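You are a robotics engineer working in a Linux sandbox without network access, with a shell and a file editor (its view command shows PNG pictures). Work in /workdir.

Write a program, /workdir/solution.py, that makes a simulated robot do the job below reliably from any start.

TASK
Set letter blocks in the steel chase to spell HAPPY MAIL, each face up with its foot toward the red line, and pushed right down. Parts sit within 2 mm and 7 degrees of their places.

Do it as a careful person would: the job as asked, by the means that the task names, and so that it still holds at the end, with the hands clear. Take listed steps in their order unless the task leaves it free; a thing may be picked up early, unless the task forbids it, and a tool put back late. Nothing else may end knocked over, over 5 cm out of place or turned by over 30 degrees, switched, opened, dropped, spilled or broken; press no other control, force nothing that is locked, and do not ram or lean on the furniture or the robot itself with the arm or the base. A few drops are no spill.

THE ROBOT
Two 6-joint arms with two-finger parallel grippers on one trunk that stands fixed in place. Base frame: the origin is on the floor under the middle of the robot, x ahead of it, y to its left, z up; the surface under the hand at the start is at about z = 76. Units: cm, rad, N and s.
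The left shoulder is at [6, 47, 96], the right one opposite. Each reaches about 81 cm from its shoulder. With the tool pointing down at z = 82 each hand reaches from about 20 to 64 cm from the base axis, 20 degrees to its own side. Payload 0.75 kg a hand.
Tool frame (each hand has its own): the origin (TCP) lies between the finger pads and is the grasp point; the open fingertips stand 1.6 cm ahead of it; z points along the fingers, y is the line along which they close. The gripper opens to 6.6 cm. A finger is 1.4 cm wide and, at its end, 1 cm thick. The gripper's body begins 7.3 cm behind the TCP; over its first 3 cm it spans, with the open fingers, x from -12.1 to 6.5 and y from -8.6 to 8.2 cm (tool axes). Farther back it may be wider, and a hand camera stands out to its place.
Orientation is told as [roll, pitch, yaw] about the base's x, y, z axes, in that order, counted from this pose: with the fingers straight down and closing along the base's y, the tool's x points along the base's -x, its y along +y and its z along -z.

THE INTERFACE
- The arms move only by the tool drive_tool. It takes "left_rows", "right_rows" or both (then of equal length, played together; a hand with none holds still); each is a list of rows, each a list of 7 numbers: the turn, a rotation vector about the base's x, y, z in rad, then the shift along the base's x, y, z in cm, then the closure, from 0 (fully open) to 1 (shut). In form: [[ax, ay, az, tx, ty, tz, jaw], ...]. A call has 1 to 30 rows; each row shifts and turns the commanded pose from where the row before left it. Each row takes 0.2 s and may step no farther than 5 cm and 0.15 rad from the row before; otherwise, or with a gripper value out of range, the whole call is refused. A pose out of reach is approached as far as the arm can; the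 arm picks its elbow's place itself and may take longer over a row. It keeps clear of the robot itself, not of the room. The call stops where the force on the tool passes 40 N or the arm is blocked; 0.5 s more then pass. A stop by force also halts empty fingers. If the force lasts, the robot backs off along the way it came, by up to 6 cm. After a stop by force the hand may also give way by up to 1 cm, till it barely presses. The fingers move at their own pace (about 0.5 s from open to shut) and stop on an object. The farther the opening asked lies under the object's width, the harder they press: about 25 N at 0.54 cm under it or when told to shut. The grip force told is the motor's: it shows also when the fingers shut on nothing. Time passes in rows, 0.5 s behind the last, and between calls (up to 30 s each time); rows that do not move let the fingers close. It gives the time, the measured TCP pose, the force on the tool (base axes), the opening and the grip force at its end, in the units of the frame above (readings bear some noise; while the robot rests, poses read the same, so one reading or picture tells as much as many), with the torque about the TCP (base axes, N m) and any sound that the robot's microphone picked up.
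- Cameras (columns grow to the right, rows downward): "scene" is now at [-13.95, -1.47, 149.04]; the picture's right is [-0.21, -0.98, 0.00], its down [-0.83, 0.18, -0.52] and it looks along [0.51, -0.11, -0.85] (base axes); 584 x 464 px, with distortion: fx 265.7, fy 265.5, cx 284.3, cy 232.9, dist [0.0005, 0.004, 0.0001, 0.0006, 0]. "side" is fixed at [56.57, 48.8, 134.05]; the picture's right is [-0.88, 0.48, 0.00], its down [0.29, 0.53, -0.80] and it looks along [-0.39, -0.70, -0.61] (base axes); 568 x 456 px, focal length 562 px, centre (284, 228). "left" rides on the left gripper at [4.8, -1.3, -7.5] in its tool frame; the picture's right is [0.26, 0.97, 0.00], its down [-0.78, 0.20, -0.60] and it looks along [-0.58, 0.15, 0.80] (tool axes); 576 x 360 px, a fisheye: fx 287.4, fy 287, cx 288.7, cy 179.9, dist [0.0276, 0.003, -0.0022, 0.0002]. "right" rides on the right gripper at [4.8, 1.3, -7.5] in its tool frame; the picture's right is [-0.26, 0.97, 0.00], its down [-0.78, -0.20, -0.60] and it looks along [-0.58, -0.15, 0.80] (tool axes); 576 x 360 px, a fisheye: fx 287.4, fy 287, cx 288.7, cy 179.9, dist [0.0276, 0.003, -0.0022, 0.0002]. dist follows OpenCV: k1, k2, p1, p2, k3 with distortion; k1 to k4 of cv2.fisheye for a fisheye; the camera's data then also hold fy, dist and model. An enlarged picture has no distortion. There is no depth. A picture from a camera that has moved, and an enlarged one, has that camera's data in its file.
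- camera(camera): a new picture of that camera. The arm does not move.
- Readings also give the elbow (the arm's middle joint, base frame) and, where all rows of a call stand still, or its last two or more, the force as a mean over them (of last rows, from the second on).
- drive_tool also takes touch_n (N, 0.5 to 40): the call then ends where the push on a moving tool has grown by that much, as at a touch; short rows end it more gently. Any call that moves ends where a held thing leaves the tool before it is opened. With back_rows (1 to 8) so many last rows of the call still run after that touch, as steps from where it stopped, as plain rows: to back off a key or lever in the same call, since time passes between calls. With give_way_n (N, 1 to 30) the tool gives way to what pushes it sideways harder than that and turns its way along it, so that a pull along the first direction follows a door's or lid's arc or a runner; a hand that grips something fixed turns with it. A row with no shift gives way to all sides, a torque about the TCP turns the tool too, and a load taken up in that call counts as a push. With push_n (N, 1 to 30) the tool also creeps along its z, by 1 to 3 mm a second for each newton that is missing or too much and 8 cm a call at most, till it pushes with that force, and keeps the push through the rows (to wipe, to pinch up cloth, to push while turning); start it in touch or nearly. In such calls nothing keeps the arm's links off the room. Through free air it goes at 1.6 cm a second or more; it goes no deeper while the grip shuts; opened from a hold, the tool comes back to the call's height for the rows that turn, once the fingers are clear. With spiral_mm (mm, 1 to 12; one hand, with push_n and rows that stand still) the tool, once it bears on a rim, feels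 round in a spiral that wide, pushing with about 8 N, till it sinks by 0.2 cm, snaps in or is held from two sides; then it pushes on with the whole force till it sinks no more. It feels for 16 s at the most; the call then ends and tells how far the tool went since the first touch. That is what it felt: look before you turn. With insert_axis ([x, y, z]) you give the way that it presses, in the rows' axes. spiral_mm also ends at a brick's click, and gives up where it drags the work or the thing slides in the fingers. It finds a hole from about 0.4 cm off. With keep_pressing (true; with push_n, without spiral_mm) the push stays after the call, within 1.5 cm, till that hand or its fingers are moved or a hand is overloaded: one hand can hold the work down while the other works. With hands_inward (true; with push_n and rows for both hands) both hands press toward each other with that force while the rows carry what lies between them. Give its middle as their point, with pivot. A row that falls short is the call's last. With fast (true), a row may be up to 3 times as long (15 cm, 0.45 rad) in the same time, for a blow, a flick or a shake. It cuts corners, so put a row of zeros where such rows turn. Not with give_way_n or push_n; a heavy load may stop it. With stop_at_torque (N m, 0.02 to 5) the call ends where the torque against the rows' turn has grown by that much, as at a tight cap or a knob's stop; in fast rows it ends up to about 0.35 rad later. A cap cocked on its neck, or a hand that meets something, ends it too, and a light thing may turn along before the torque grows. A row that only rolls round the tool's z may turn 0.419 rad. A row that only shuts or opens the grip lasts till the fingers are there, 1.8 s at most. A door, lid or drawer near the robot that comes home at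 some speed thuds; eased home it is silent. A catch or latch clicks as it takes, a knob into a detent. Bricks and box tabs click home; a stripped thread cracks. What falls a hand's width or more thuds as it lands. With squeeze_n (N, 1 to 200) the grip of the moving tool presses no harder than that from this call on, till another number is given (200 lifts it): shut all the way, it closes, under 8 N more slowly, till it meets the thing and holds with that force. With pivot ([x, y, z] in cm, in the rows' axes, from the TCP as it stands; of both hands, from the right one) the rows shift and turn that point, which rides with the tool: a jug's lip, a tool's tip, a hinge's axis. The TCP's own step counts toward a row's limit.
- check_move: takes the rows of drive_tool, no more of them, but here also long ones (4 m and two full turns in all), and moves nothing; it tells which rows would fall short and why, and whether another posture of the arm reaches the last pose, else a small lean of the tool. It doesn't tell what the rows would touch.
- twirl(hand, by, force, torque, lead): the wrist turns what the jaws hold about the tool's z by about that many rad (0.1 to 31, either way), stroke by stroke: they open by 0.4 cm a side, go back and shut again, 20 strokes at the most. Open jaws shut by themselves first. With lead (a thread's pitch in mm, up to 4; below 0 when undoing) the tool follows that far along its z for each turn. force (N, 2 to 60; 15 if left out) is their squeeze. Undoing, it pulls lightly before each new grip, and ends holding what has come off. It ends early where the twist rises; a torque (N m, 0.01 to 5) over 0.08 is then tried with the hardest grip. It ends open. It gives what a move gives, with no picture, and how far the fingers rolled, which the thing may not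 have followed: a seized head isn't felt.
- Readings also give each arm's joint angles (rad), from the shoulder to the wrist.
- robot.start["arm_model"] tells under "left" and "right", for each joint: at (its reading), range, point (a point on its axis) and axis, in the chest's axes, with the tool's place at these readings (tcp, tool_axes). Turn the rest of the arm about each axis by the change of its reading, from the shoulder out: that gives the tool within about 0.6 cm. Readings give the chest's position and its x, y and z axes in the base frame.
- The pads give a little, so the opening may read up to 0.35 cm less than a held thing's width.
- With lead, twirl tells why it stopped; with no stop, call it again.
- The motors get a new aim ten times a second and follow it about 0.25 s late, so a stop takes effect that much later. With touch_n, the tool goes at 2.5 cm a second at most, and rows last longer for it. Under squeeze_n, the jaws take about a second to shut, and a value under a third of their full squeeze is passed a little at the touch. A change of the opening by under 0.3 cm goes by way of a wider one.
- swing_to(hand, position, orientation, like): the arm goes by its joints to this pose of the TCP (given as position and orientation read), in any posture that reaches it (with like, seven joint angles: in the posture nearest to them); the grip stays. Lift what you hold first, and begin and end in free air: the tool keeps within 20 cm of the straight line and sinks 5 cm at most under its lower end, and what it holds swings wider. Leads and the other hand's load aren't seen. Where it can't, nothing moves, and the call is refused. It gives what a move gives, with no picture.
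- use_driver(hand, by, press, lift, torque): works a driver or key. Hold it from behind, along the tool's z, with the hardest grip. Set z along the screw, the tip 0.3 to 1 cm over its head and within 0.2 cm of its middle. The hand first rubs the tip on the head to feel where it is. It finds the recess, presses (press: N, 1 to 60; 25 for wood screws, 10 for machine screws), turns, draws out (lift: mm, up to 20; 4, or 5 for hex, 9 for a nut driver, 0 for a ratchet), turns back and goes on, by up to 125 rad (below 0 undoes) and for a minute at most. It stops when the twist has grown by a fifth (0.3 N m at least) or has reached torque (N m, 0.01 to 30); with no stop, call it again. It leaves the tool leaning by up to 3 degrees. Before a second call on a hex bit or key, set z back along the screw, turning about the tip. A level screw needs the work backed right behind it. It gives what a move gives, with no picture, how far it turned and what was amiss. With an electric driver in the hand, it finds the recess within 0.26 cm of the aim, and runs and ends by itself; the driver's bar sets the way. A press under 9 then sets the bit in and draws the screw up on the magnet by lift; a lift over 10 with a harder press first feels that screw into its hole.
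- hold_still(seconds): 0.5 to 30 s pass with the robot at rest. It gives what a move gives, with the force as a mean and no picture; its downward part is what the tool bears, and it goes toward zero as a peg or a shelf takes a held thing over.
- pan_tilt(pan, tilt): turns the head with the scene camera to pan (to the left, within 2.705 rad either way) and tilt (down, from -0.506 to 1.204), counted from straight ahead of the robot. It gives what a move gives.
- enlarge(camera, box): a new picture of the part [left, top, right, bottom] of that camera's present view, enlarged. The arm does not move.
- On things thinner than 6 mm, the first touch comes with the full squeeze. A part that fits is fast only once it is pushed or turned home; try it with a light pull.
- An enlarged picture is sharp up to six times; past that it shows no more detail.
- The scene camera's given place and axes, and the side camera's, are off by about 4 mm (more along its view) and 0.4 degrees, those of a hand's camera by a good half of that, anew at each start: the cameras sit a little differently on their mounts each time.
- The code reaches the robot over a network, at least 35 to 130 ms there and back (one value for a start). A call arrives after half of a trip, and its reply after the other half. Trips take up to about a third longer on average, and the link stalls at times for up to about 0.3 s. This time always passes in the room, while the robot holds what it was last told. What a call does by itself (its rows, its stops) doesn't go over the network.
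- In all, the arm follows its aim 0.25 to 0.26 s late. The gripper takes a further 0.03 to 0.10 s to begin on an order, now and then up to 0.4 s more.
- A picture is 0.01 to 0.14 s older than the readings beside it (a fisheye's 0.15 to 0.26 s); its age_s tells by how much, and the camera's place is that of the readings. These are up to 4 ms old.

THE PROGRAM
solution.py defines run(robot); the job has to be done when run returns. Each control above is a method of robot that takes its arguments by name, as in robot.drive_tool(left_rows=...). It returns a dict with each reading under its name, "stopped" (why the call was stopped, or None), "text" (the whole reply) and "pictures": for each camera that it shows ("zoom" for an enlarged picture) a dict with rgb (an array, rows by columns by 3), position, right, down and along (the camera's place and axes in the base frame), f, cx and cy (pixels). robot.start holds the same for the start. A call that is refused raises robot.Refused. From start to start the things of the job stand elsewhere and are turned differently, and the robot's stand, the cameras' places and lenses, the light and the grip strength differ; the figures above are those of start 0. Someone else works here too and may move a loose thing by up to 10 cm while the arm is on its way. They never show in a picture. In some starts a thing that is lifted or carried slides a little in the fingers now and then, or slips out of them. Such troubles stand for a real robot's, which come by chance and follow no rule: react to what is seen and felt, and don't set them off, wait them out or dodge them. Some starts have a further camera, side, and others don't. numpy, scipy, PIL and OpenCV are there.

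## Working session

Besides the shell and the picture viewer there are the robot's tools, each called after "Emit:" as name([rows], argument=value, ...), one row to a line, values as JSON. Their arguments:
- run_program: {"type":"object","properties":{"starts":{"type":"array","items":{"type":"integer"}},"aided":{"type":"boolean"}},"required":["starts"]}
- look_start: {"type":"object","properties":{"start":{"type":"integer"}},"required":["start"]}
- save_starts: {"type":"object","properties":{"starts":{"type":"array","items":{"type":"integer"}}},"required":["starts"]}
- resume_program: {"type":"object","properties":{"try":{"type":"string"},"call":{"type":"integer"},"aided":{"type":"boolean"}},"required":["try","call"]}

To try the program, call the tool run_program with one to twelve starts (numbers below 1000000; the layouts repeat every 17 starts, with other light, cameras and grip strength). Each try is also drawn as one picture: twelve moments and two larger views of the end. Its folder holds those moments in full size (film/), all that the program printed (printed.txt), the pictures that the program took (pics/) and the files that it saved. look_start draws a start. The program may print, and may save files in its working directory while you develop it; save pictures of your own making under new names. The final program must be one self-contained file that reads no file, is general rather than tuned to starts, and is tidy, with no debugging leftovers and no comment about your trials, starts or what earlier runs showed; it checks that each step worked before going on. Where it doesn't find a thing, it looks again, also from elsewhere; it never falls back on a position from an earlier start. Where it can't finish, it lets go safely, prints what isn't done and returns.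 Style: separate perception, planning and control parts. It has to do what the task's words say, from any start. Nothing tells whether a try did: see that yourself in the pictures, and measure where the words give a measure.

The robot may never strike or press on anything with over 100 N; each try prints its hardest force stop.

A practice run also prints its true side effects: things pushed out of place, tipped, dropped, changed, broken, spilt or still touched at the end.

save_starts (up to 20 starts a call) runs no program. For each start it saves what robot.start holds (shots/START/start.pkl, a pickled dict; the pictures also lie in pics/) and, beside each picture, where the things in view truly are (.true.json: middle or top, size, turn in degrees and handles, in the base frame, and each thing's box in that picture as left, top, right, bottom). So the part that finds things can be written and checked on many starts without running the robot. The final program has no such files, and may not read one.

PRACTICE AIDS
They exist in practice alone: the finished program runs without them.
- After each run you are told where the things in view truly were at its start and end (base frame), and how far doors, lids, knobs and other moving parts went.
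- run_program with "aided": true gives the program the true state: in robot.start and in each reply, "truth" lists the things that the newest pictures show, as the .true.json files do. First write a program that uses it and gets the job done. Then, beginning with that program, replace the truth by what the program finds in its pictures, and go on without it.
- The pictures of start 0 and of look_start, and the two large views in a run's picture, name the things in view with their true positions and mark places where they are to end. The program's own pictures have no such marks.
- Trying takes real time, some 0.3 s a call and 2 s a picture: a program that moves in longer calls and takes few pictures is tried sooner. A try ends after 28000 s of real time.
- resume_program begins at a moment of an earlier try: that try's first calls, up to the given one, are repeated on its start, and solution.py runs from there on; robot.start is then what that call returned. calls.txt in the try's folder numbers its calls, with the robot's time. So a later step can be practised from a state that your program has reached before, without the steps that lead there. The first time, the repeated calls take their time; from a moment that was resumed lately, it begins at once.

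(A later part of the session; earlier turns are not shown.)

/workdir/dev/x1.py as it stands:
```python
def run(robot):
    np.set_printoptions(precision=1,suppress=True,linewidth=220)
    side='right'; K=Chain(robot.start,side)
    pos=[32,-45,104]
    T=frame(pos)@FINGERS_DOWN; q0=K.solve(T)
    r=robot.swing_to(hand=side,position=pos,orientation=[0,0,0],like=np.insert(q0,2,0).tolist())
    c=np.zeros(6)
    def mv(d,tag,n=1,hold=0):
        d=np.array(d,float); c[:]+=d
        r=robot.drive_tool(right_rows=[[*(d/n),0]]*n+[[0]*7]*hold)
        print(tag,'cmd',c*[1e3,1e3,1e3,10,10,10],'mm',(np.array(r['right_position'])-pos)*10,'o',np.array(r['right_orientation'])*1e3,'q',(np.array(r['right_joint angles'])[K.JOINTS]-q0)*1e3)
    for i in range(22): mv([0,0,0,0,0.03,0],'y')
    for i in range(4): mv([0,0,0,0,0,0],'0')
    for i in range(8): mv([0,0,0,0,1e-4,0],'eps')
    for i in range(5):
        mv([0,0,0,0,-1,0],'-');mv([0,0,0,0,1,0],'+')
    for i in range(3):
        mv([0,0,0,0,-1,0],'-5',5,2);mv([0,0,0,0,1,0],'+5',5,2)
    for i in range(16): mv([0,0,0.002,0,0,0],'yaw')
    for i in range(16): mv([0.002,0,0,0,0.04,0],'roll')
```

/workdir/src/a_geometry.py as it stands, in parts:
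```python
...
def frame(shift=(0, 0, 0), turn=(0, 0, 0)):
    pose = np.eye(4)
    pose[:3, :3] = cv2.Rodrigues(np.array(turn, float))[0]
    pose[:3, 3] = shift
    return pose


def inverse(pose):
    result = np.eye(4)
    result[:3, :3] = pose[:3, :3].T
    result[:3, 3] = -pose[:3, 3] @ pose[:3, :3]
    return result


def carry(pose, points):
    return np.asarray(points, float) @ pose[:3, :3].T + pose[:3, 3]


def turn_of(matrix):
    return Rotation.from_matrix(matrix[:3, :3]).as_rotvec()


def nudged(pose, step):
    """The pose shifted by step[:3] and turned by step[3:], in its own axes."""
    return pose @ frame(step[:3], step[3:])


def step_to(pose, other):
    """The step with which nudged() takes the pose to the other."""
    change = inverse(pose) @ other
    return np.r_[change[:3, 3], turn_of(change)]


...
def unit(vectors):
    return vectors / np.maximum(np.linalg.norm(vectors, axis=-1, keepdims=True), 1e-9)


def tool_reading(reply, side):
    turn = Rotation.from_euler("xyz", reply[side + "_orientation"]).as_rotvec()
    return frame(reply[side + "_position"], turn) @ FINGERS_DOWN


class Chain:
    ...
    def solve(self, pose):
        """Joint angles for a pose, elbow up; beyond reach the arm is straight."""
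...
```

View /workdir/pics/a.png

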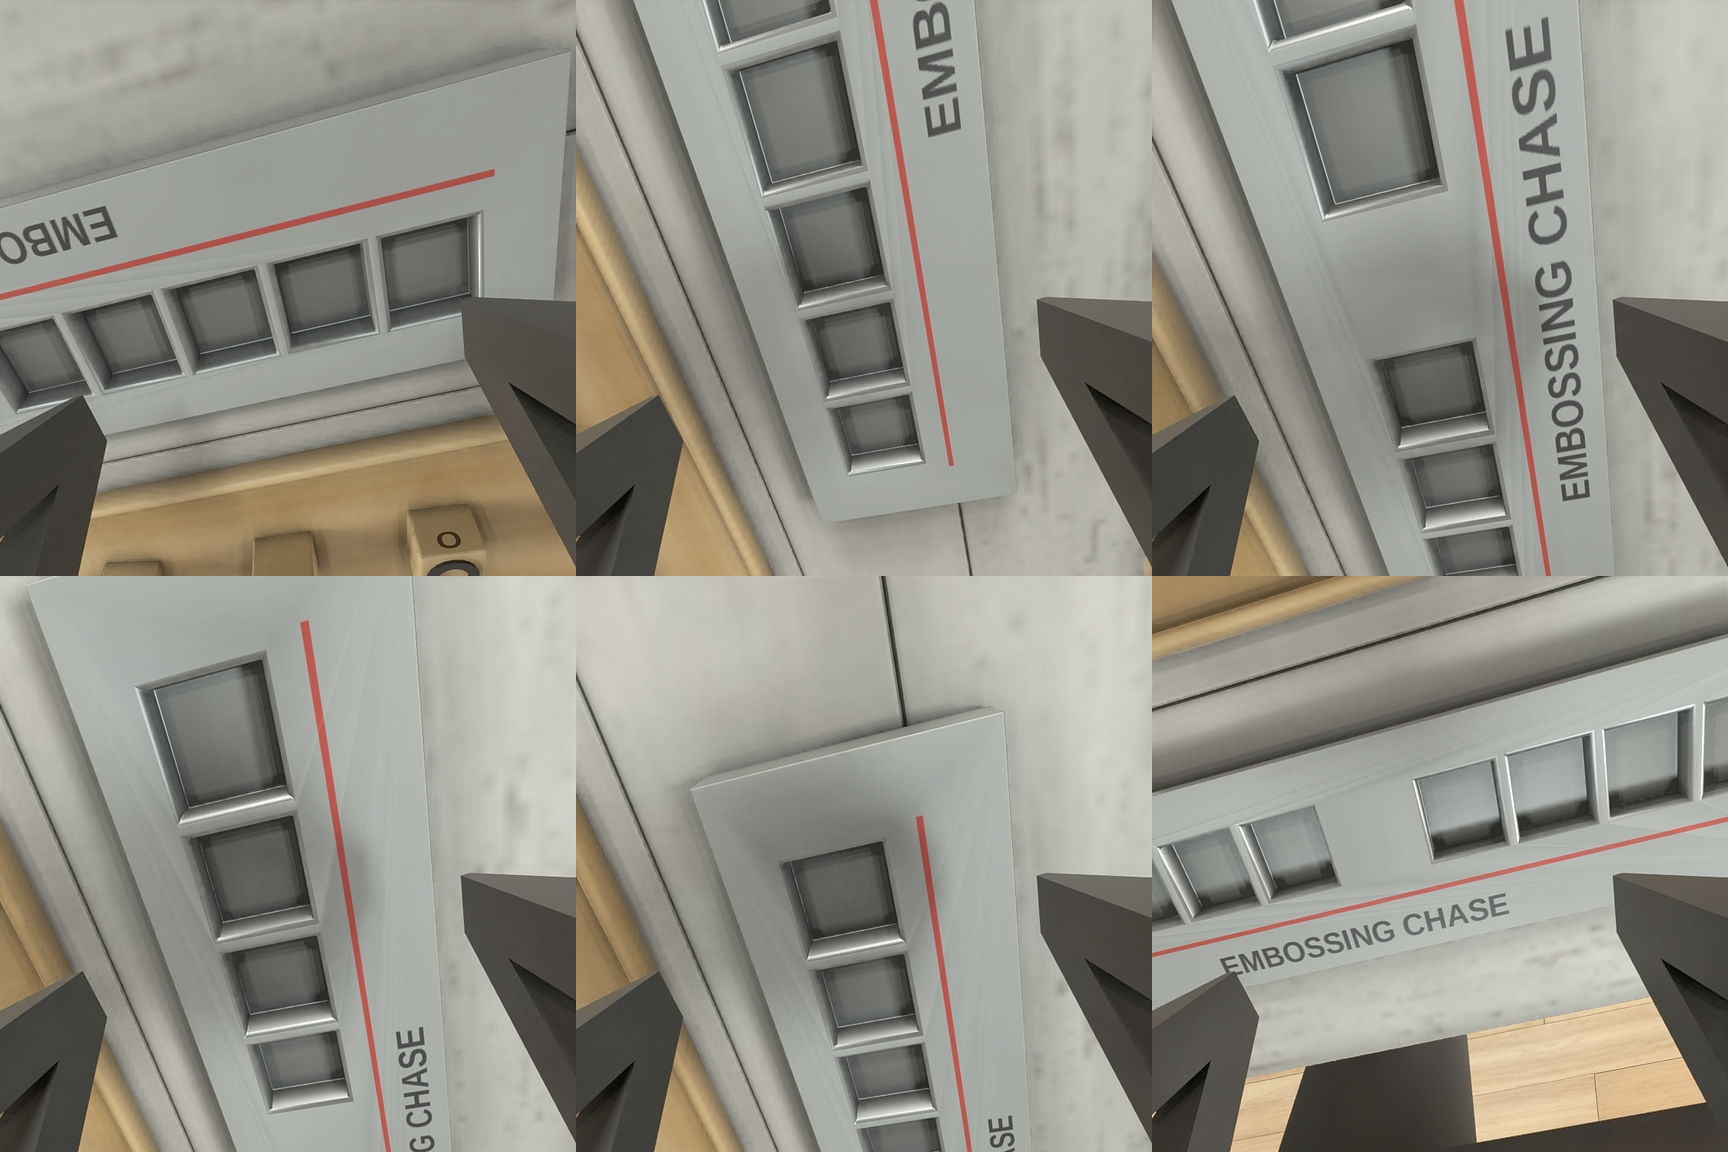

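```bash
cd /workdir; cat > src/b_things.py <<'E'

# ======================================================================
# The things of the job
# ======================================================================

TEXT = "HAPPY MAIL"
TABLE_Z = 76.0
WORK_AREA = (20.0, 60.0, -44.0, 36.0)

# A block's frame lies in the middle of its letter's face, y toward the letter's head.
BLOCK_HALF, BLOCK_HEIGHT, BLOCK_ROUNDING, RELIEF = 1.0, 2.3, 0.08, 0.14

# The chase's frame lies in the middle of its top, x along the text, y away from the red line.
CHASE_HALF, CHASE_HEIGHT = (13.75, 2.9), 1.4
POCKET_Y, POCKET_DEPTH, POCKET_HALF, MOUTH_HALF, CHAMFER_DEPTH = 0.6, 1.0, 1.035, 1.1375, 0.2
POCKET_X = {slot: (slot - 4.5) * 2.45 for slot, letter in enumerate(TEXT) if letter != " "}
LINE_Y, LINE_HALF = -1.2, (12.42, 0.07)

TRAY_HALF, TRAY_FLOOR, TRAY_RIM = (20.5, 6.75), 0.4, 1.1

# Outlines of the raised letters as x y pairs in 0.01 cm; a hole follows after a bar.
LETTER_OUTLINES = {
    "A": "-11 78 11 78 79 -79 45 -79 27 -36 -27 -36 -45 -79 -79 -79 | 0 28 13 -6 -13 -6",
    "E": "-48 79 48 79 48 49 -15 49 -15 15 45 15 45 -14 -15 -14 -15 -49 48 -49 48 -78 -48 -78",
    "H": "-66 79 -34 79 -34 18 34 18 34 79 66 79 66 -79 34 -79 34 -11 -34 -11 -34 -79 -66 -79",
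    "I": "-16 79 16 79 16 -79 -16 -79",
    "L": "-49 79 -17 79 -17 -48 49 -48 49 -79 -49 -79",
    "M": "-72 -77 -72 79 -44 79 0 25 45 79 73 79 73 -77 41 -77 41 23 4 -20 -4 -20 -40 23 -40 -77",
    "O": "81 0 75 31 57 57 31 74 0 80 -31 74 -57 57 -75 31 -81 0 -75 -31 -57 -57 -31 -74 0 -80 31 -74 57 -57 75 -31"
         " | 49 0 42 24 24 42 0 49 -24 42 -42 24 -49 0 -42 -24 -24 -42 0 -49 24 -42 42 -24",
    "P": "-51 79 0 79 20 77 33 71 44 60 50 47 52 32 49 16 43 4 30 -8 16 -13 -19 -14 -19 -79 -51 -79"
         " | -19 51 3 51 15 45 19 33 15 21 3 15 -19 15",
    "R": "-65 79 -20 80 -5 78 10 72 22 62 29 47 31 26 26 10 14 -4 64 -78 25 -78 -17 -14 -32 -14 -32 -78 -65 -78"
         " | -32 50 -14 50 -3 44 0 32 -4 20 -14 14 -32 14",
    "S": "6 78 -13 76 -30 70 -40 59 -46 38 -40 10 -26 -3 5 -22 14 -35 8 -47 -10 -49 -28 -40 -46 -20 -46 -61 -34 -71"
         " -12 -78 12 -76 27 -70 37 -60 44 -38 37 -8 21 7 -9 27 -15 39 -5 49 12 47 39 27 39 65 21 75",
    "T": "-66 78 66 78 66 48 16 48 16 -78 -16 -78 -16 48 -66 48",
    "Y": "-75 79 -36 79 0 32 38 79 76 79 17 1 17 -78 -15 -78 -15 1",
}

# A finger in the tool's axes, y counted outward from its inner face.
FULL_OPENING, FINGERTIP_X, FINGERTIP_Z = 6.6, 0.35, 1.64
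FINGER_EDGES = [((0.65, 0.0, 1.64), (0.0, 0.0, 1.64)),
                ((-0.25, 0.02, 1.36), (-2.18, 0.55, -4.0)),
                ((1.47, 1.54, -1.5), (0.9, 0.37, 1.29))]
FINGER_BLADE = [(0.85, 0, 1.64), (-0.15, 0, 1.64), (0.85, 0.26, 1.6), (-0.15, 0.26, 1.6),
                (2.0, 2.6, -4.1), (2.15, 0, -3.9), (-1.25, 0, -5.6), (-1.25, 2.6, -5.6)]
FINGER_KNUCKLE = [(x, y, z) for y in (0.2, 1.5, 2.8)
                  for x, z in ((2.1, -3.8), (3.0, -4.6), (3.35, -5.5), (3.1, -6.3), (-1.2, -5.6))]


def seat(slot):
    """The pose, in the chase's frame, of a block pushed right down."""
    return frame((POCKET_X[slot], POCKET_Y, BLOCK_HEIGHT - POCKET_DEPTH))


@dataclass(eq=False)
class Block:
    letter: str
    pose: np.ndarray
    foot_known: bool = True

E
cat > src/c_vision.py <<'E'

# ======================================================================
# Perception: fitting known shapes to pictures
# ======================================================================

# The change of colour across an edge, from its left to its right.
DARK_TO_LIGHT = np.array([0.5, 0.4, 0.1])
RED_TO_GREY = np.array([-0.5, 0.6, 0.3])
ANY_CHANGE = np.zeros(3)


def sample(image, pixels):
    flat = pixels.reshape(-1, pixels.shape[-2], 2).astype(np.float32)
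    values = cv2.remap(image, flat, None, cv2.INTER_LINEAR, borderMode=cv2.BORDER_CONSTANT)
    return values.reshape(pixels.shape[:-1] + image.shape[2:])


def redness(rgb):
    red, green, blue = np.moveaxis(rgb, -1, 0)
    return np.maximum(red - 2 * green + blue, 0) / (red + green + blue + 20)


def warmth(rgb):
    return (rgb[..., 0] - rgb[..., 2]) / (rgb.sum(-1) + 20)


def brightness(rgb):
    return np.log(rgb @ DARK_TO_LIGHT.astype(np.float32) + 10)


def edginess(rgb):
    return np.minimum(np.hypot(*np.gradient(gaussian_filter(brightness(rgb), 0.8))), 0.05)


def grid(xs, ys):
    return np.stack([*np.meshgrid(xs, ys), np.zeros((len(ys), len(xs)))], -1)


def box_corners(xs, ys, zs):
    return np.array(list(itertools.product(xs, ys, zs)), float)


def rectangle(x, y, half_x, half_y):
    return np.array([(-1, -1), (1, -1), (1, 1), (-1, 1)]) * [half_x, half_y] + [x, y]


def along_lines(lines, spacing, margin=0.0):
    """Evenly spaced points on (start, end) lines, and the lines' directions there."""
    points, tangents = [], []
    for start, end in np.array(lines, float):
        length = np.linalg.norm(end - start)
        count = max(1, round((length - 2 * margin) / spacing))
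        ways = margin + (np.arange(count) + 0.5) / count * (length - 2 * margin)
        points.append(start + np.outer(ways / length, end - start))
        tangents.append(np.tile((end - start) / length, (count, 1)))
    return np.vstack(points), np.vstack(tangents)


def along_outline(corners, spacing, margin=0.0):
    corners = np.c_[corners, np.zeros(len(corners))]
    return along_lines(np.stack([corners, np.roll(corners, -1, 0)], 1), spacing, margin)


def joined_edges(*groups):
    """Joins (points, tangents, colour change) groups into three arrays."""
    return (np.vstack([g[0] for g in groups]), np.vstack([g[1] for g in groups]),
            np.vstack([np.tile(g[2], (len(g[0]), 1)) for g in groups]))


class View:
    """A picture and its camera. Points are given in the camera's axes."""

    def __init__(self, picture):
        axes = np.transpose([picture["right"], picture["down"], picture["along"]])
        self.pose = frame(picture["position"], turn_of(axes))
        self.focal = np.array([picture["f"], picture.get("fy", picture["f"])])
        self.centre = np.array([picture["cx"], picture["cy"]])
        self.fisheye = picture["dist"] if picture.get("model") == "fisheye" else None
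        self.rgb = picture["rgb"].astype(np.float32)
        self.clear = np.zeros(self.rgb.shape[:2], np.float32)
        self.clear[3:-3, 3:-3] = 1

    def project(self, points):
        side, depth = points[..., :2], np.maximum(points[..., 2:], 0.05)
        if self.fisheye is None:
            return side / depth * self.focal + self.centre
        angle = np.arctan2(np.linalg.norm(side, axis=-1, keepdims=True), depth)
        radius = angle * np.polyval([*self.fisheye[::-1], 1], angle ** 2)
        return unit(side) * radius * self.focal + self.centre

    def cover(self, corners):
        """Marks what lies behind a convex body as hidden."""
        corners = ((corners[:, None] + corners) / 2).reshape(-1, 3)
        hull = cv2.convexHull(np.clip(self.project(corners), -2e4, 2e4).astype(np.int32))
        cv2.fillConvexPoly(self.clear, hull, 0)
        cv2.polylines(self.clear, [hull], True, 0, 5)

    def colours(self, points):
        """The colours at the points, and whether each is in plain sight."""
        pixels = self.project(points)
        return sample(self.rgb, pixels), sample(self.clear, pixels) > 0.99


class LetterShape:
    """A letter block."""

    def __init__(self, letter):
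        self.loops = []
        for number, text in enumerate(LETTER_OUTLINES[letter].split("|")):
            loop = np.array(text.split(), np.float32).reshape(-1, 2) / 100
            anticlockwise = cv2.contourArea(loop, oriented=True) > 0
            self.loops.append(loop if anticlockwise == (number == 0) else loop[::-1])
        outlines = [along_outline(loop, 0.07, 0.04) for loop in self.loops]
        self.outline, self.tangents = (np.vstack(part) for part in zip(*outlines))
        face = grid(*[np.linspace(-0.86, 0.86, 17)] * 2).reshape(-1, 3) - RELIEF / 2 * Z
        self.patterns = [(brightness, face, -self.ink(face))]

    def ink(self, points):
        """The share of letter, from 0 to 1, at points of the face."""
        drawing = np.zeros((300, 300), np.float32)
        cv2.fillPoly(drawing, [np.int32(np.round(loop * 100 + 150)) for loop in self.loops], 1)
        return sample(gaussian_filter(drawing, 5), points[..., :2] * 100 + 150)

    def edges(self, eye):
        wall_seen = ((eye - self.outline) * np.cross(self.tangents, Z)).sum(1) > 0
        letter = self.outline - RELIEF * np.outer(wall_seen, Z)
        return joined_edges((letter, self.tangents, DARK_TO_LIGHT), (*self.silhouette(eye), ANY_CHANGE))

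    @staticmethod
    def silhouette(eye):
        middle = -(BLOCK_HEIGHT + RELIEF) / 2 * Z
        core = np.array([BLOCK_HALF, BLOCK_HALF, (BLOCK_HEIGHT - RELIEF) / 2]) - BLOCK_ROUNDING
        points, tangents = [], []
        for one, two in itertools.combinations([X, Y, Z, -X, -Y, -Z], 2):
            tangent, centre = np.cross(one, two), middle + (one + two) * core
            if tangent.any() and ((eye - centre) @ one) * ((eye - centre) @ two) < 0:
                outward = unit(np.cross(tangent, eye - centre))
                centre = centre + BLOCK_ROUNDING * outward * np.sign(outward @ (one + two))
                points.append(centre + np.outer(np.linspace(-0.8, 0.8, 11), tangent))
                tangents.append(np.tile(tangent, (11, 1)))
        return np.vstack(points), np.vstack(tangents)


class ChaseShape:
    """The chase with its pockets and its red line."""

    def __init__(self):
        mouths = [along_outline(rectangle(x, POCKET_Y, MOUTH_HALF, MOUTH_HALF), 0.2, 0.25) for x in POCKET_X.values()]
        self.mouths, self.tangents = (np.vstack(part) for part in zip(*mouths))
        self.line = along_outline(rectangle(0, LINE_Y, *LINE_HALF), 0.2)
        self.rim = along_outline(rectangle(0, 0, *CHASE_HALF), 0.5, 0.3)
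        row = grid(np.arange(-13.4, 13.5, 0.2), [0.1, 0.6, 1.1]).reshape(-1, 3)
        strip = grid(np.arange(-13.25, 13.3, 0.5), LINE_Y + np.array([-0.4, 0, 0.4])).reshape(-1, 3)
        self.patterns = [(edginess, row, self.walls(row)), (redness, strip, self.red(strip))]

    @staticmethod
    def walls(points):
        """Nearness, from 0 to 1, to a pocket's wall."""
        along = np.abs(points[..., :1] - list(POCKET_X.values())).min(-1)
        ring = np.maximum(along, np.abs(points[..., 1] - POCKET_Y)) - POCKET_HALF
        return np.exp(-(ring / 0.3) ** 2)

    @staticmethod
    def red(points):
        return np.exp(-((points[..., 1] - LINE_Y) / 0.2) ** 2) * (np.abs(points[..., 0]) < LINE_HALF[0])

    def edges(self, eye):
        outward = np.cross(self.tangents, Z)
        slant = ((eye - self.mouths) * outward).sum(1) / eye[2]
        chamfer = MOUTH_HALF - POCKET_HALF
        near, far = slant > 0.02, slant < -0.08
        lip_seen = (slant < chamfer / CHAMFER_DEPTH)[:, None]
        lips = self.mouths - lip_seen * (chamfer * outward + CHAMFER_DEPTH * Z)
        return joined_edges((lips[near], self.tangents[near], DARK_TO_LIGHT),
                            (self.mouths[far], self.tangents[far], ANY_CHANGE),
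                            (*self.line, RED_TO_GREY), (*self.rim, ANY_CHANGE))


class FingersShape:
    """The two fingers at an opening, in the tool's frame."""

    def __init__(self, opening):
        self.opening = opening
        points, tangents = along_lines(FINGER_EDGES, 0.15)
        self.points = np.vstack([self.placed(points, side) for side in (-1, 1)])
        self.tangents = np.vstack([tangents * [side, 1, side] for side in (-1, 1)])

    def placed(self, points, side):
        return (np.array(points) + self.opening / 2 * Y) * [1, side, 1]

    def bodies(self):
        return [self.placed(part, side) for part in (FINGER_BLADE, FINGER_KNUCKLE) for side in (-1, 1)]

    def edges(self, eye):
        return joined_edges((self.points, self.tangents, DARK_TO_LIGHT))

    def patterns_from(self, eye):
        across = 0.15 * unit(np.cross(self.tangents, eye - self.points))
        signs = np.repeat([1.0, -1.0], len(across))
        return [(brightness, np.vstack([self.points + across, self.points - across]), signs)]


LETTERS = {letter: LetterShape(letter) for letter in LETTER_OUTLINES}
CHASE = ChaseShape()


def correlation(seen, expected, weights):
    """Weighted correlation along the last axis; low where little is in sight."""
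    total = weights.sum(-1, keepdims=True) + 1e-6
    seen = seen - (seen * weights).sum(-1, keepdims=True) / total
    expected = expected - (expected * weights).sum(-1, keepdims=True) / total
    norm = np.sqrt((weights * seen ** 2).sum(-1) * (weights * expected ** 2).sum(-1)) + 1e-6
    return (weights * seen * expected).sum(-1) / norm * np.minimum(total[..., 0] / 40, 1)


def search(view, patterns, prior, spread, draws=1500):
    """The pose, drawn from around the prior, at which the patterns match best, and that match."""
    rng = np.random.default_rng(0)
    values, vectors = np.linalg.eigh(spread)
    root = vectors * np.sqrt(np.maximum(values, 0))
    pixels_per_cm = view.focal[0] / np.linalg.norm(prior[:3, 3])
    best = np.zeros((1, 6))
    for width, blur in ((1.0, 0.14), (0.4, 0.11), (0.16, 0.08), (0.06, 0.06)):
        tried = np.repeat(best, draws // len(best), 0)
        tried = np.vstack([best, tried + width * rng.normal(size=tried.shape)])
        steps = tried @ root.T
        turns = (prior[:3, :3] @ Rotation.from_rotvec(steps[:, 3:]).as_matrix()).astype(np.float32)
        origins = carry(prior, steps[:, None, :3]).astype(np.float32)
        match = 0
        for feature, points, expected in patterns:
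            image = gaussian_filter(feature(view.rgb), blur * pixels_per_cm)
            pixels = view.project(points.astype(np.float32) @ turns.transpose(0, 2, 1) + origins)
            match = match + correlation(sample(image, pixels), expected, sample(view.clear, pixels)) / len(patterns)
        order = np.argsort(0.002 * (tried ** 2).sum(1) - match)
        best, draws = tried[order[:max(2, int(30 * width))]], min(draws, 900)
    return nudged(prior, root @ best[0]), float(match[order[0]])


def find_edges(view, pixels, along, changes, radius):
    """How far right of each pixel the clearest edge lies, and how well it shows (0 to 1)."""
    across = along[:, ::-1] * [-1, 1]
    offsets = np.arange(-radius - 0.75, radius + 0.8, 0.25)
    lines = pixels[:, None] + offsets[:, None] * across[:, None]
    profile = sum(sample(view.rgb, lines + shift * along[:, None]) for shift in (-1.5, -0.5, 0.5, 1.5)) / 4
    slope = profile[:, 6:] - profile[:, :-6]
    unsigned = np.linalg.norm(slope, axis=-1) * 0.6 + np.abs(slope[..., 0] - slope[..., 2])
    response = np.where(changes.any(1)[:, None], (slope * changes[:, None]).sum(-1), unsigned)
    peak = response.argmax(1)
    inside = (peak > 0) & (peak < response.shape[1] - 1) & (sample(view.clear, lines).min(1) > 0.99)
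    return offsets[3:-3][peak], across, inside * np.clip((response.max(1) - 3) / 12, 0, 1)


@dataclass
class Sighting:
    """A thing's pose in the camera's axes, with what the picture alone says about it."""
    pose: np.ndarray
    information: np.ndarray
    pull: np.ndarray
    support: float


def fit(view, shape, prior, spread, pose, radii=(6, 4, 2.5, 2, 2)):
    """Moves the pose until the shape's edges lie on the picture's."""
    stiffness = np.linalg.inv(spread + 1e-7 * np.eye(6))
    for radius in radii:
        points, tangents, changes = shape.edges(inverse(pose)[:3, 3])
        pixels = view.project(carry(pose, points))
        along = unit(view.project(carry(pose, points + 0.01 * tangents)) - pixels)
        offsets, across, quality = find_edges(view, pixels, along, changes, radius)
        slopes = np.stack([((view.project(carry(nudged(pose, 1e-4 * axis), points)) - pixels) * across).sum(1) / 1e-4
                           for axis in np.eye(6)], 1)
        off_prior, step = step_to(prior, pose), np.zeros(6)
        for _ in range(6):
            weights = quality / (1 + ((offsets - slopes @ step) / (0.3 * radius)) ** 2) ** 2
            information = (slopes.T * weights) @ slopes
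            step = np.linalg.solve(information + stiffness, (slopes.T * weights) @ offsets - stiffness @ off_prior)
        pose = nudged(pose, step)
    judged = changes.any(1) & (sample(view.clear, pixels) > 0.99)
    found = (quality > 0.2) & (np.abs(offsets - slopes @ step) < 1.25)
    return Sighting(pose, information, (information + stiffness) @ step_to(prior, pose),
                    (found & judged).sum() / max(judged.sum(), 25))


def variances(shift, turn):
    return np.diag(np.r_[np.broadcast_to(shift, 3), np.broadcast_to(turn, 3)] ** 2)

E
cat > dev/lib.py <<'E'
import sys,json,glob,pickle,time,os
from PIL import Image
for f in sorted(glob.glob('/workdir/src/[a-z]_*.py')): exec(compile(open(f).read(),f,'exec'))
np.set_printoptions(precision=3,suppress=True,linewidth=200)
def loadpic(f):
    d=json.load(open(f[:-4]+'.json')); d['rgb']=np.array(Image.open(f).convert('RGB')); return d
def sheet(ims,cols,name='/workdir/pics/a.png',sc=1):
    ims=[Image.fromarray(p if p.dtype==np.uint8 else np.clip(p,0,255).astype(np.uint8)).convert('RGB') for p in ims]
    ims=[i.resize((int(i.size[0]*sc),int(i.size[1]*sc)),Image.LANCZOS) for i in ims]
    w=max(i.size[0] for i in ims); h=max(i.size[1] for i in ims)
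    W=Image.new('RGB',(w*cols,h*((len(ims)+cols-1)//cols)))
    for j,i in enumerate(ims): W.paste(i,((j%cols)*w,(j//cols)*h))
    W.save(name)
def overlay(view,items,gamma=.7,mask=True):
    im=(255*(view.rgb/255.)**gamma).astype(np.uint8).copy()
    if mask:
        e=cv2.morphologyEx(view.clear,cv2.MORPH_GRADIENT,np.ones((2,2)))>0; im[e]=(80,80,255)
    for shape,pose in items:
        P,T,C=shape.edges(inverse(pose)[:3,3]); u=view.project(carry(pose,P))
        for (x,y),c in zip(np.round(u).astype(int),C):
            if 0<=x<im.shape[1]-1 and 0<=y<im.shape[0]-1: im[y:y+2,x:x+2]=(0,255,0) if c.any() else (255,255,0)
    return im
E
cat > dev/t1.py <<'E'
exec(open('/workdir/dev/lib.py').read())
m,offs=pickle.load(open('dev/fing.pkl','rb'))
def mount(st,side):
    v=View(st['pictures'][side]); prior=inverse(v.pose)@tool_reading(st,side); F=FingersShape(st[side+'_opening'])
    S=variances(0.3,0.0); p,s=search(v,F.patterns_from(inverse(prior)[:3,3]),prior,S)
    f=fit(v,F,prior,S,p,(4,2.5,2,2)); return v,F,prior,f,s
ims=[]
for i in range(17):
    st=pickle.load(open(f'shots/{i}/start.pkl','rb'))
    for k,side in enumerate(('right','left')):
        t=time.time(); v,F,prior,f,s=mount(st,side)
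        if i<8 or f.support<.8: print(i,side,'%.2f %.2f'%(s,f.support),-step_to(prior,f.pose)[:3],offs[2*i+k,:3],'%.2fs'%(time.time()-t))
log,st=pickle.load(open('runs/005_start14/log.pkl','rb'))
for side in('right','left'):
    v,F,prior,f,s=mount(st,side)
    for l in [l for l in log if l[0]=='jaw' and l[1]==side][0::3]:
        v=View(l[3]); F=FingersShape(l[2][side+'_opening'])
        for b in F.bodies(): v.cover(carry(f.pose,b))
        ims.append(overlay(v,[(F,f.pose)]))
sheet(ims,2)
E
python3 dev/t1.py
```

```text
0 right 0.93 0.99 [-0.161  0.287 -0.053] [-0.168  0.308 -0.057] 0.28s
0 left 0.94 1.00 [ 0.161  0.044 -0.16 ] [ 0.164 -0.033 -0.149] 0.28s
1 right 0.95 0.99 [ 0.181  0.028 -0.072] [ 0.176  0.041 -0.105] 0.28s
1 left 0.93 0.97 [-0.167  0.022  0.17 ] [-0.16  -0.001  0.178] 0.27s
2 right 0.93 0.99 [-0.1    0.079  0.253] [-0.119  0.08   0.271] 0.25s
2 left 0.95 0.99 [ 0.049  0.054 -0.266] [ 0.055  0.001 -0.194] 0.25s
3 right 0.96 0.99 [ 0.257 -0.072 -0.518] [ 0.23  -0.046 -0.522] 0.24s
3 left 0.96 0.98 [0.432 0.069 0.006] [ 0.412  0.07  -0.017] 0.28s
4 right 0.96 0.99 [ 0.16  -0.126 -0.043] [ 0.162 -0.121 -0.062] 0.28s
4 left 0.95 0.98 [-0.625  0.079  0.31 ] [-0.609  0.029  0.314] 0.33s
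5 right 0.95 0.98 [-0.299 -0.061 -0.128] [-0.279 -0.07  -0.133] 0.26s
5 left 0.95 0.99 [ 0.097  0.026 -0.168] [ 0.089 -0.001 -0.144] 0.31s
6 right 0.95 0.98 [0.03  0.216 0.296] [0.027 0.191 0.258] 0.26s
6 left 0.95 1.00 [0.088 0.001 0.089] [ 0.033 -0.037  0.123] 0.27s
7 right 0.96 0.99 [-0.016 -0.198  0.061] [-0.013 -0.174  0.077] 0.25s
7 left 0.96 1.00 [0.063 0.18  0.119] [0.065 0.147 0.09 ] 0.28sTraceback (most recent call last):
  File "/workdir/dev/t1.py", line 15, in <module>
    v,F,prior,f,s=mount(st,side)
                  ~~~~~^^^^^^^^^
  File "/workdir/dev/t1.py", line 4, in mount
    v=View(st['pictures'][side]); prior=inverse(v.pose)@tool_reading(st,side); F=FingersShape(st[side+'_opening'])
           ~~^^^^^^^^^^^^
KeyError: 'pictures'
```

View /workdir/pics/a.png

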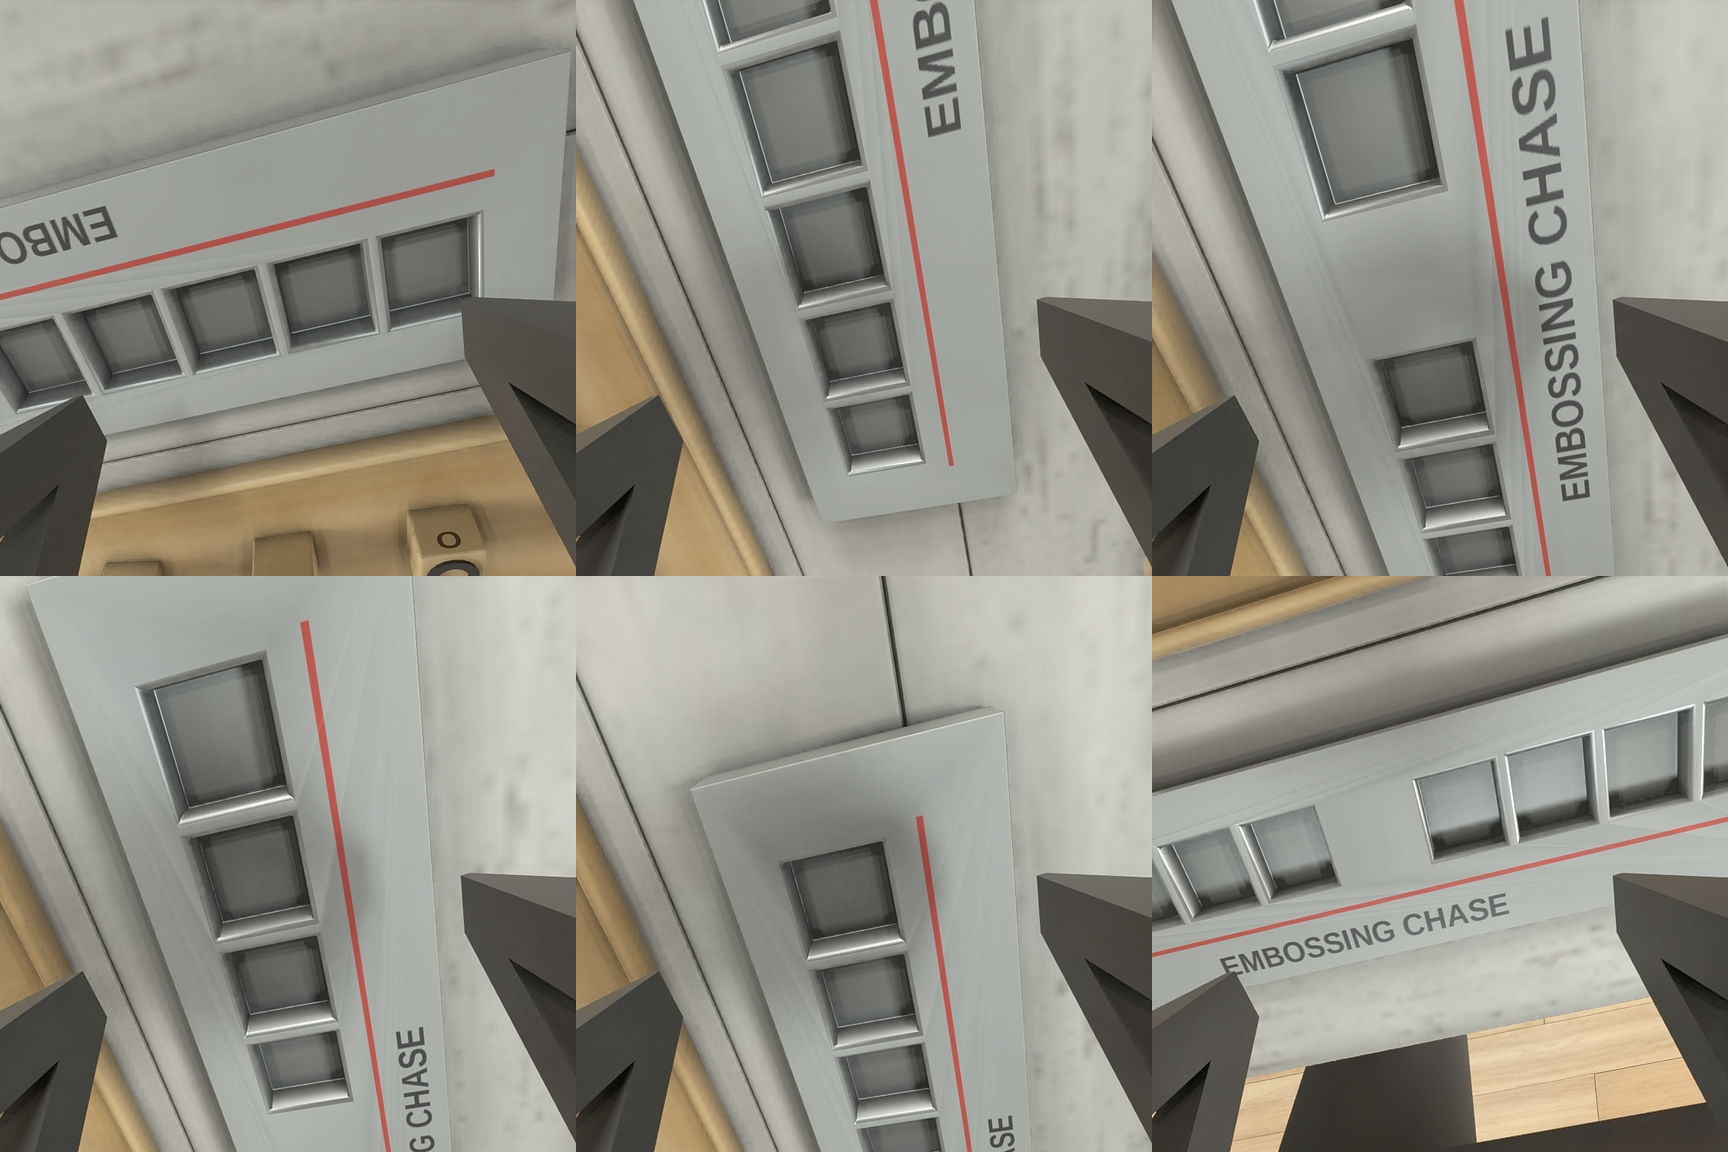

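```bash
cd /workdir; cat > dev/t1.py <<'E'
exec(open('/workdir/dev/lib.py').read())
def mount(st,side):
    v=View(st['pictures'][side]); prior=inverse(v.pose)@tool_reading(st,side); F=FingersShape(st[side+'_opening'])
    S=variances(0.3,0.0); p,s=search(v,F.patterns_from(inverse(prior)[:3,3]),prior,S)
    f=fit(v,F,prior,S,p,(4,2.5,2,2)); return f.pose
log,_=pickle.load(open('runs/005_start14/log.pkl','rb')); st=pickle.load(open('shots/14/start.pkl','rb'))
M={s:mount(st,s) for s in('right','left')}; ims=[]
for side,j in(('right',0),('right',3),('left',3)):
    l=[l for l in log if l[0]=='jaw' and l[1]==side][j]
    v=View(l[3]); F=FingersShape(l[2][side+'_opening'])
    for b in F.bodies(): v.cover(carry(M[side],b))
    ims.append(overlay(v,[(F,M[side])]))
W=frame((29.2,-9,77.4),-np.pi/2*Z); D=np.eye(4)
for i,l in enumerate([l for l in log if l[0].startswith('chase')]):
    t=time.time(); v=View(l[3])
    for b in FingersShape(6.6).bodies(): v.cover(carry(M['right'],b))
    prior=inverse(v.pose)@W
    # spread about the tool
    c=(inverse(W)@tool_reading(l[2],'right')); A=np.eye(6); A[:3,3:]=np.cross(c[:3,3]+6*Z,np.eye(3)).T
    S=A@variances(0.7,0.05)@A.T
    p,s=search(v,CHASE.patterns,prior,S,4000); f=fit(v,CHASE,prior,S,p)
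    true=W@inverse(f.pose)@M['right']; rd=tool_reading(l[2],'right')
    print(l[0],'%.2f %.2f'%(s,f.support),true[:3,3]-rd[:3,3],np.degrees(turn_of(true@inverse(rd))),'%.1fs'%(time.time()-t))
    if i in(1,11,19): ims.append(overlay(v,[(CHASE,f.pose)]))
sheet(ims,3,sc=.85)
E
python3 dev/t1.py
```

```text
chase 0.85 0.96 [-0.328  0.845 -0.089] [-0.019 -3.868  1.582] 1.2s
chasez 0.88 0.75 [-0.632  0.7    0.11 ] [ 0.836 -5.116  1.689] 0.8s
chase 0.81 0.99 [-0.17   0.729 -0.114] [-0.048 -3.282  2.192] 1.1s
chasez 0.94 0.87 [-0.256  0.688  0.306] [ 0.445 -2.76   2.289] 0.6s
chase 0.83 1.00 [-0.19   0.762 -0.169] [ 0.366 -2.679  1.936] 1.0s
chasez 0.90 0.92 [-0.55   0.697  0.207] [ 1.301 -4.987  2.18 ] 0.7s
chase 0.74 1.00 [-0.313  0.81  -0.126] [ 0.557 -3.118  1.624] 1.0s
chasez 0.93 0.83 [-0.57   0.853  0.111] [-0.501 -4.902  1.325] 0.6s
chase 0.83 0.84 [-0.14   0.868 -0.024] [ 1.515 -1.149  1.589] 0.9s
chasez 0.87 0.93 [0.078 0.827 0.144] [-0.327  0.776  1.624] 0.7s
chase 0.74 0.78 [-0.188  0.87  -0.097] [ 0.472 -1.793  2.024] 1.1s
chasez 0.87 0.83 [-0.099  0.437  0.079] [ 5.697 -0.835  1.639] 0.7s
chase 0.70 0.82 [-0.063  0.797 -0.068] [ 0.385 -1.551  2.209] 1.0s
chasez 0.91 0.81 [-0.135  0.541  0.173] [ 2.107 -2.912  2.145] 0.7s
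chase 0.69 0.84 [ 0.007  0.662 -0.046] [ 0.412 -1.222  2.378] 1.0s
chasez 0.90 0.94 [-0.036  0.422 -0.004] [ 2.484 -2.062  2.195] 0.6s
chase 0.72 0.87 [ 0.18   0.815 -0.005] [-0.06  -0.672  1.987] 1.0s
chasez 0.83 0.85 [ 0.073  0.683 -0.048] [ 0.009 -1.586  2.008] 0.6s
chase 0.76 0.93 [-0.542  0.769  0.029] [ 0.686 -5.16   1.797] 1.1s
chasez 0.75 0.75 [-0.127  0.027  0.27 ] [ 4.687 -3.365  0.396] 0.6s
```

View /workdir/pics/a.png

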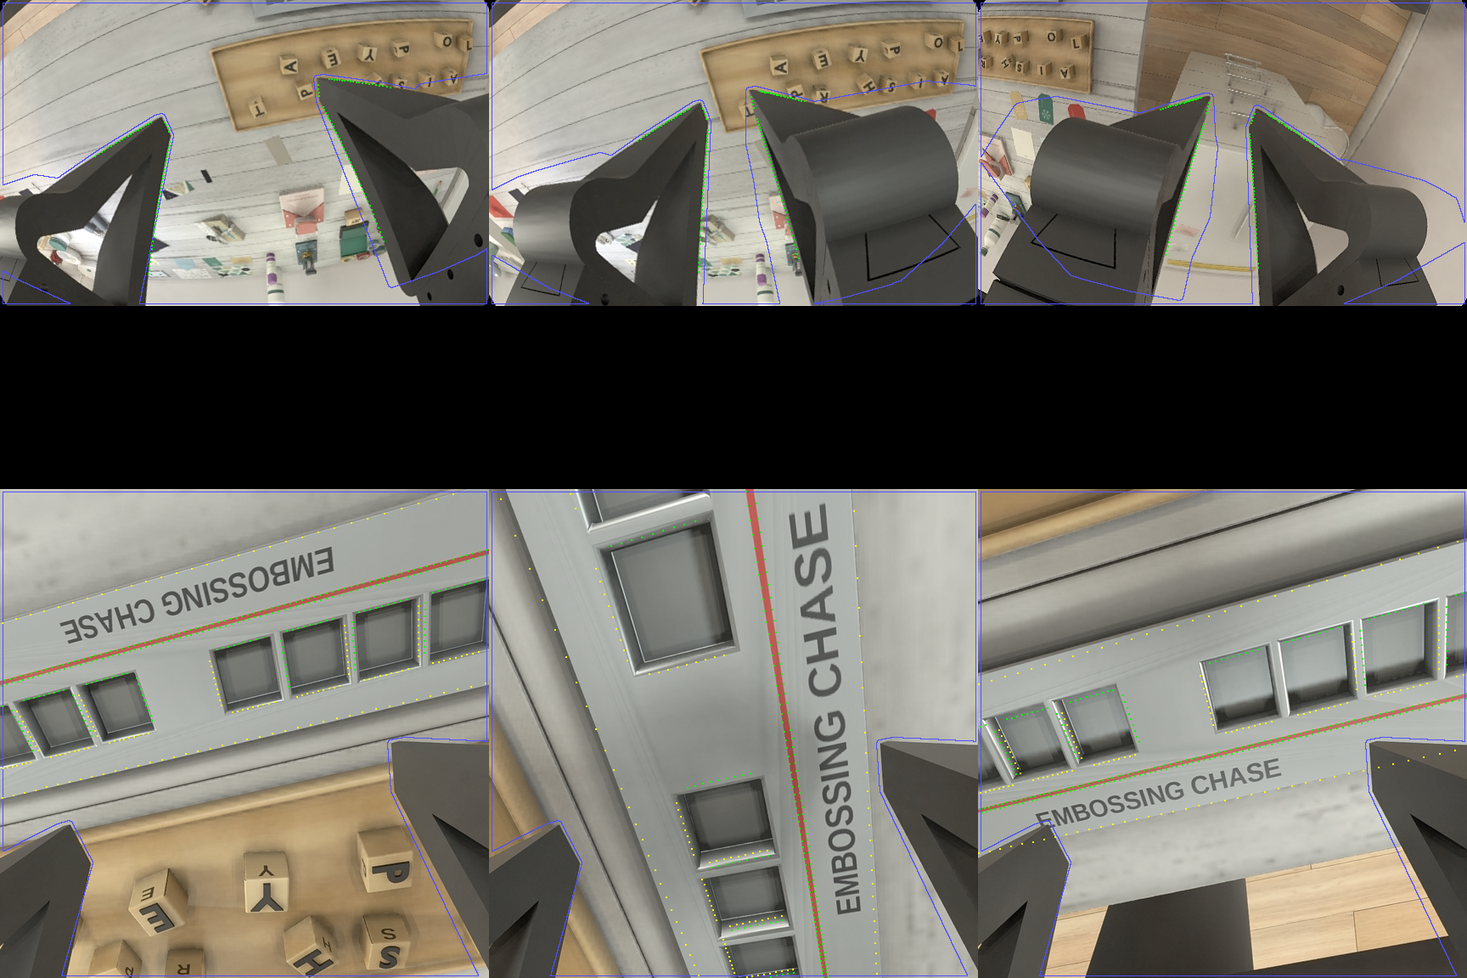

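```bash
cd /workdir; python3 - <<'E'
import re
s=open('src/c_vision.py').read()
s=s.replace('''def fit(view, shape, prior, spread, pose, radii=(6, 4, 2.5, 2, 2)):
    """Moves the pose until the shape's edges lie on the picture's."""
    stiffness = np.linalg.inv(spread + 1e-7 * np.eye(6))
    for radius in radii:
        points, tangents, changes = shape.edges(inverse(pose)[:3, 3])
''','''def fit(view, shape, prior, spread, pose, radii=(6, 4, 3, 2, 2)):
    """Moves the pose until the shape's edges lie on the picture's; faint ones count only when near."""
    stiffness = np.linalg.inv(spread + 1e-7 * np.eye(6))
    for radius in radii:
        points, tangents, changes = shape.edges(inverse(pose)[:3, 3])
''')
s=s.replace('''        slopes = np.stack([((view''','''        quality = quality * (changes.any(1) | (radius <= 4))
        slopes = np.stack([((view''')
s=s.replace('''self.patterns = [(edginess, row, self.walls(row)), (redness, strip, self.red(strip))]''','''self.patterns = [(brightness, row, -self.hollow(row)), (redness, strip, self.red(strip))]''')
s=s.replace('''    def walls(points):
        """Nearness, from 0 to 1, to a pocket's wall."""
        along = np.abs(points[..., :1] - list(POCKET_X.values())).min(-1)
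        ring = np.maximum(along, np.abs(points[..., 1] - POCKET_Y)) - POCKET_HALF
        return np.exp(-(ring / 0.3) ** 2)''','''    def hollow(points):
        """The share of pocket, from 0 to 1, at points of the top."""
        along = np.abs(points[..., :1] - list(POCKET_X.values())).min(-1)
        ring = np.maximum(along, np.abs(points[..., 1] - POCKET_Y))
        return np.clip(0.5 + (POCKET_HALF - ring) / 0.4, 0, 1)''')
s=s.replace("row = grid(np.arange(-13.4, 13.5, 0.2), [0.1, 0.6, 1.1])","row = grid(np.arange(-13.475, 13.5, 0.245), POCKET_Y + np.array([-1.3, -0.8, 0, 0.8, 1.3]))")
open('src/c_vision.py','w').write(s)
s=open('src/b_things.py').read()
s=s.replace('''(2.0, 2.6, -4.1), (2.15, 0, -3.9), (-1.25, 0, -5.6), (-1.25, 2.6, -5.6)]''','''(2.0, 2.6, -4.1), (2.1, 0.5, -3.9), (-2.2, 0.55, -4.0), (-2.2, 2.6, -4.0)]''')
s=s.replace('''FINGER_KNUCKLE = [(x, y, z) for y in (0.2, 1.5, 2.8)
                  for x, z in ((2.1, -3.8), (3.0, -4.6), (3.35, -5.5), (3.1, -6.3), (-1.2, -5.6))]''','''FINGER_KNUCKLE = [(x, y, z) for y in (0.6, 1.7, 2.8)
                  for x, z in ((2.1, -3.8), (2.8, -4.4), (3.05, -4.9), (2.8, -5.8), (-1.0, -7.0), (-2.2, -4.0))]''')
open('src/b_things.py','w').write(s)
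E
sed -i 's/f=fit(v,CHASE,prior,S,p)/f=fit(v,CHASE,prior,S,p,(12,8,5,4,3,2,2) if l[0]=="chasez" else (5,4,3,2,2))/; s/if i in(1,11,19)/if i in(1,11,19)/' dev/t1.py; python3 dev/t1.py
```

```text
chase 0.98 0.96 [-0.334  0.84  -0.093] [-0.008 -3.904  1.579] 1.5s
chasez 0.96 0.95 [-0.175  0.618 -0.103] [ 0.9   -2.893  1.725] 0.9s
chase 0.98 0.98 [-0.169  0.729 -0.114] [-0.049 -3.267  2.191] 1.5s
chasez 0.97 0.81 [-0.002  0.552  0.071] [ 2.2   -0.484  2.631] 0.9s
chase 0.99 1.00 [-0.213  0.758 -0.167] [ 0.392 -2.929  1.944] 1.4s
chasez 0.97 0.93 [ 0.337  0.745 -0.181] [0.588 3.322 1.925] 0.9s
chase 0.98 1.00 [-0.312  0.81  -0.123] [ 0.568 -3.098  1.626] 1.4s
chasez 0.96 0.96 [ 0.259  0.782 -0.164] [0.702 3.252 1.579] 0.8s
chase 0.97 0.94 [-0.23   0.791 -0.097] [ 0.501 -2.02   1.607] 1.4s
chasez 0.96 0.88 [-0.156  0.598  0.031] [ 3.015 -1.483  1.494] 0.9s
chase 0.92 0.95 [-0.172  0.999 -0.085] [ 0.627 -1.55   2.037] 1.4s
chasez 0.94 0.96 [-0.143  0.346  0.735] [ 0.424 -1.894  2.019] 0.9s
chase 0.88 0.84 [-0.067  0.791 -0.075] [ 0.412 -1.612  2.206] 1.5s
chasez 0.95 0.95 [-0.06   0.659 -0.09 ] [ 0.09  -1.694  2.209] 0.9s
chase 0.85 0.82 [ 0.004  0.663 -0.042] [ 0.397 -1.257  2.377] 1.4s
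chasez 0.91 0.86 [-0.018  0.526  0.547] [-0.991 -2.072  2.417] 0.9s
chase 0.92 0.82 [0.176 0.794 0.009] [-0.069 -0.702  1.985] 1.5s
chasez 0.94 0.96 [ 0.188  1.329 -0.025] [-3.168 -0.679  2.202] 0.9s
chase 0.88 1.00 [-0.129  0.715 -0.138] [ 0.474 -2.261  1.835] 1.3s
chasez 0.83 0.81 [ 0.029  0.741 -0.109] [ 0.424 -1.559  1.815] 0.7s
```

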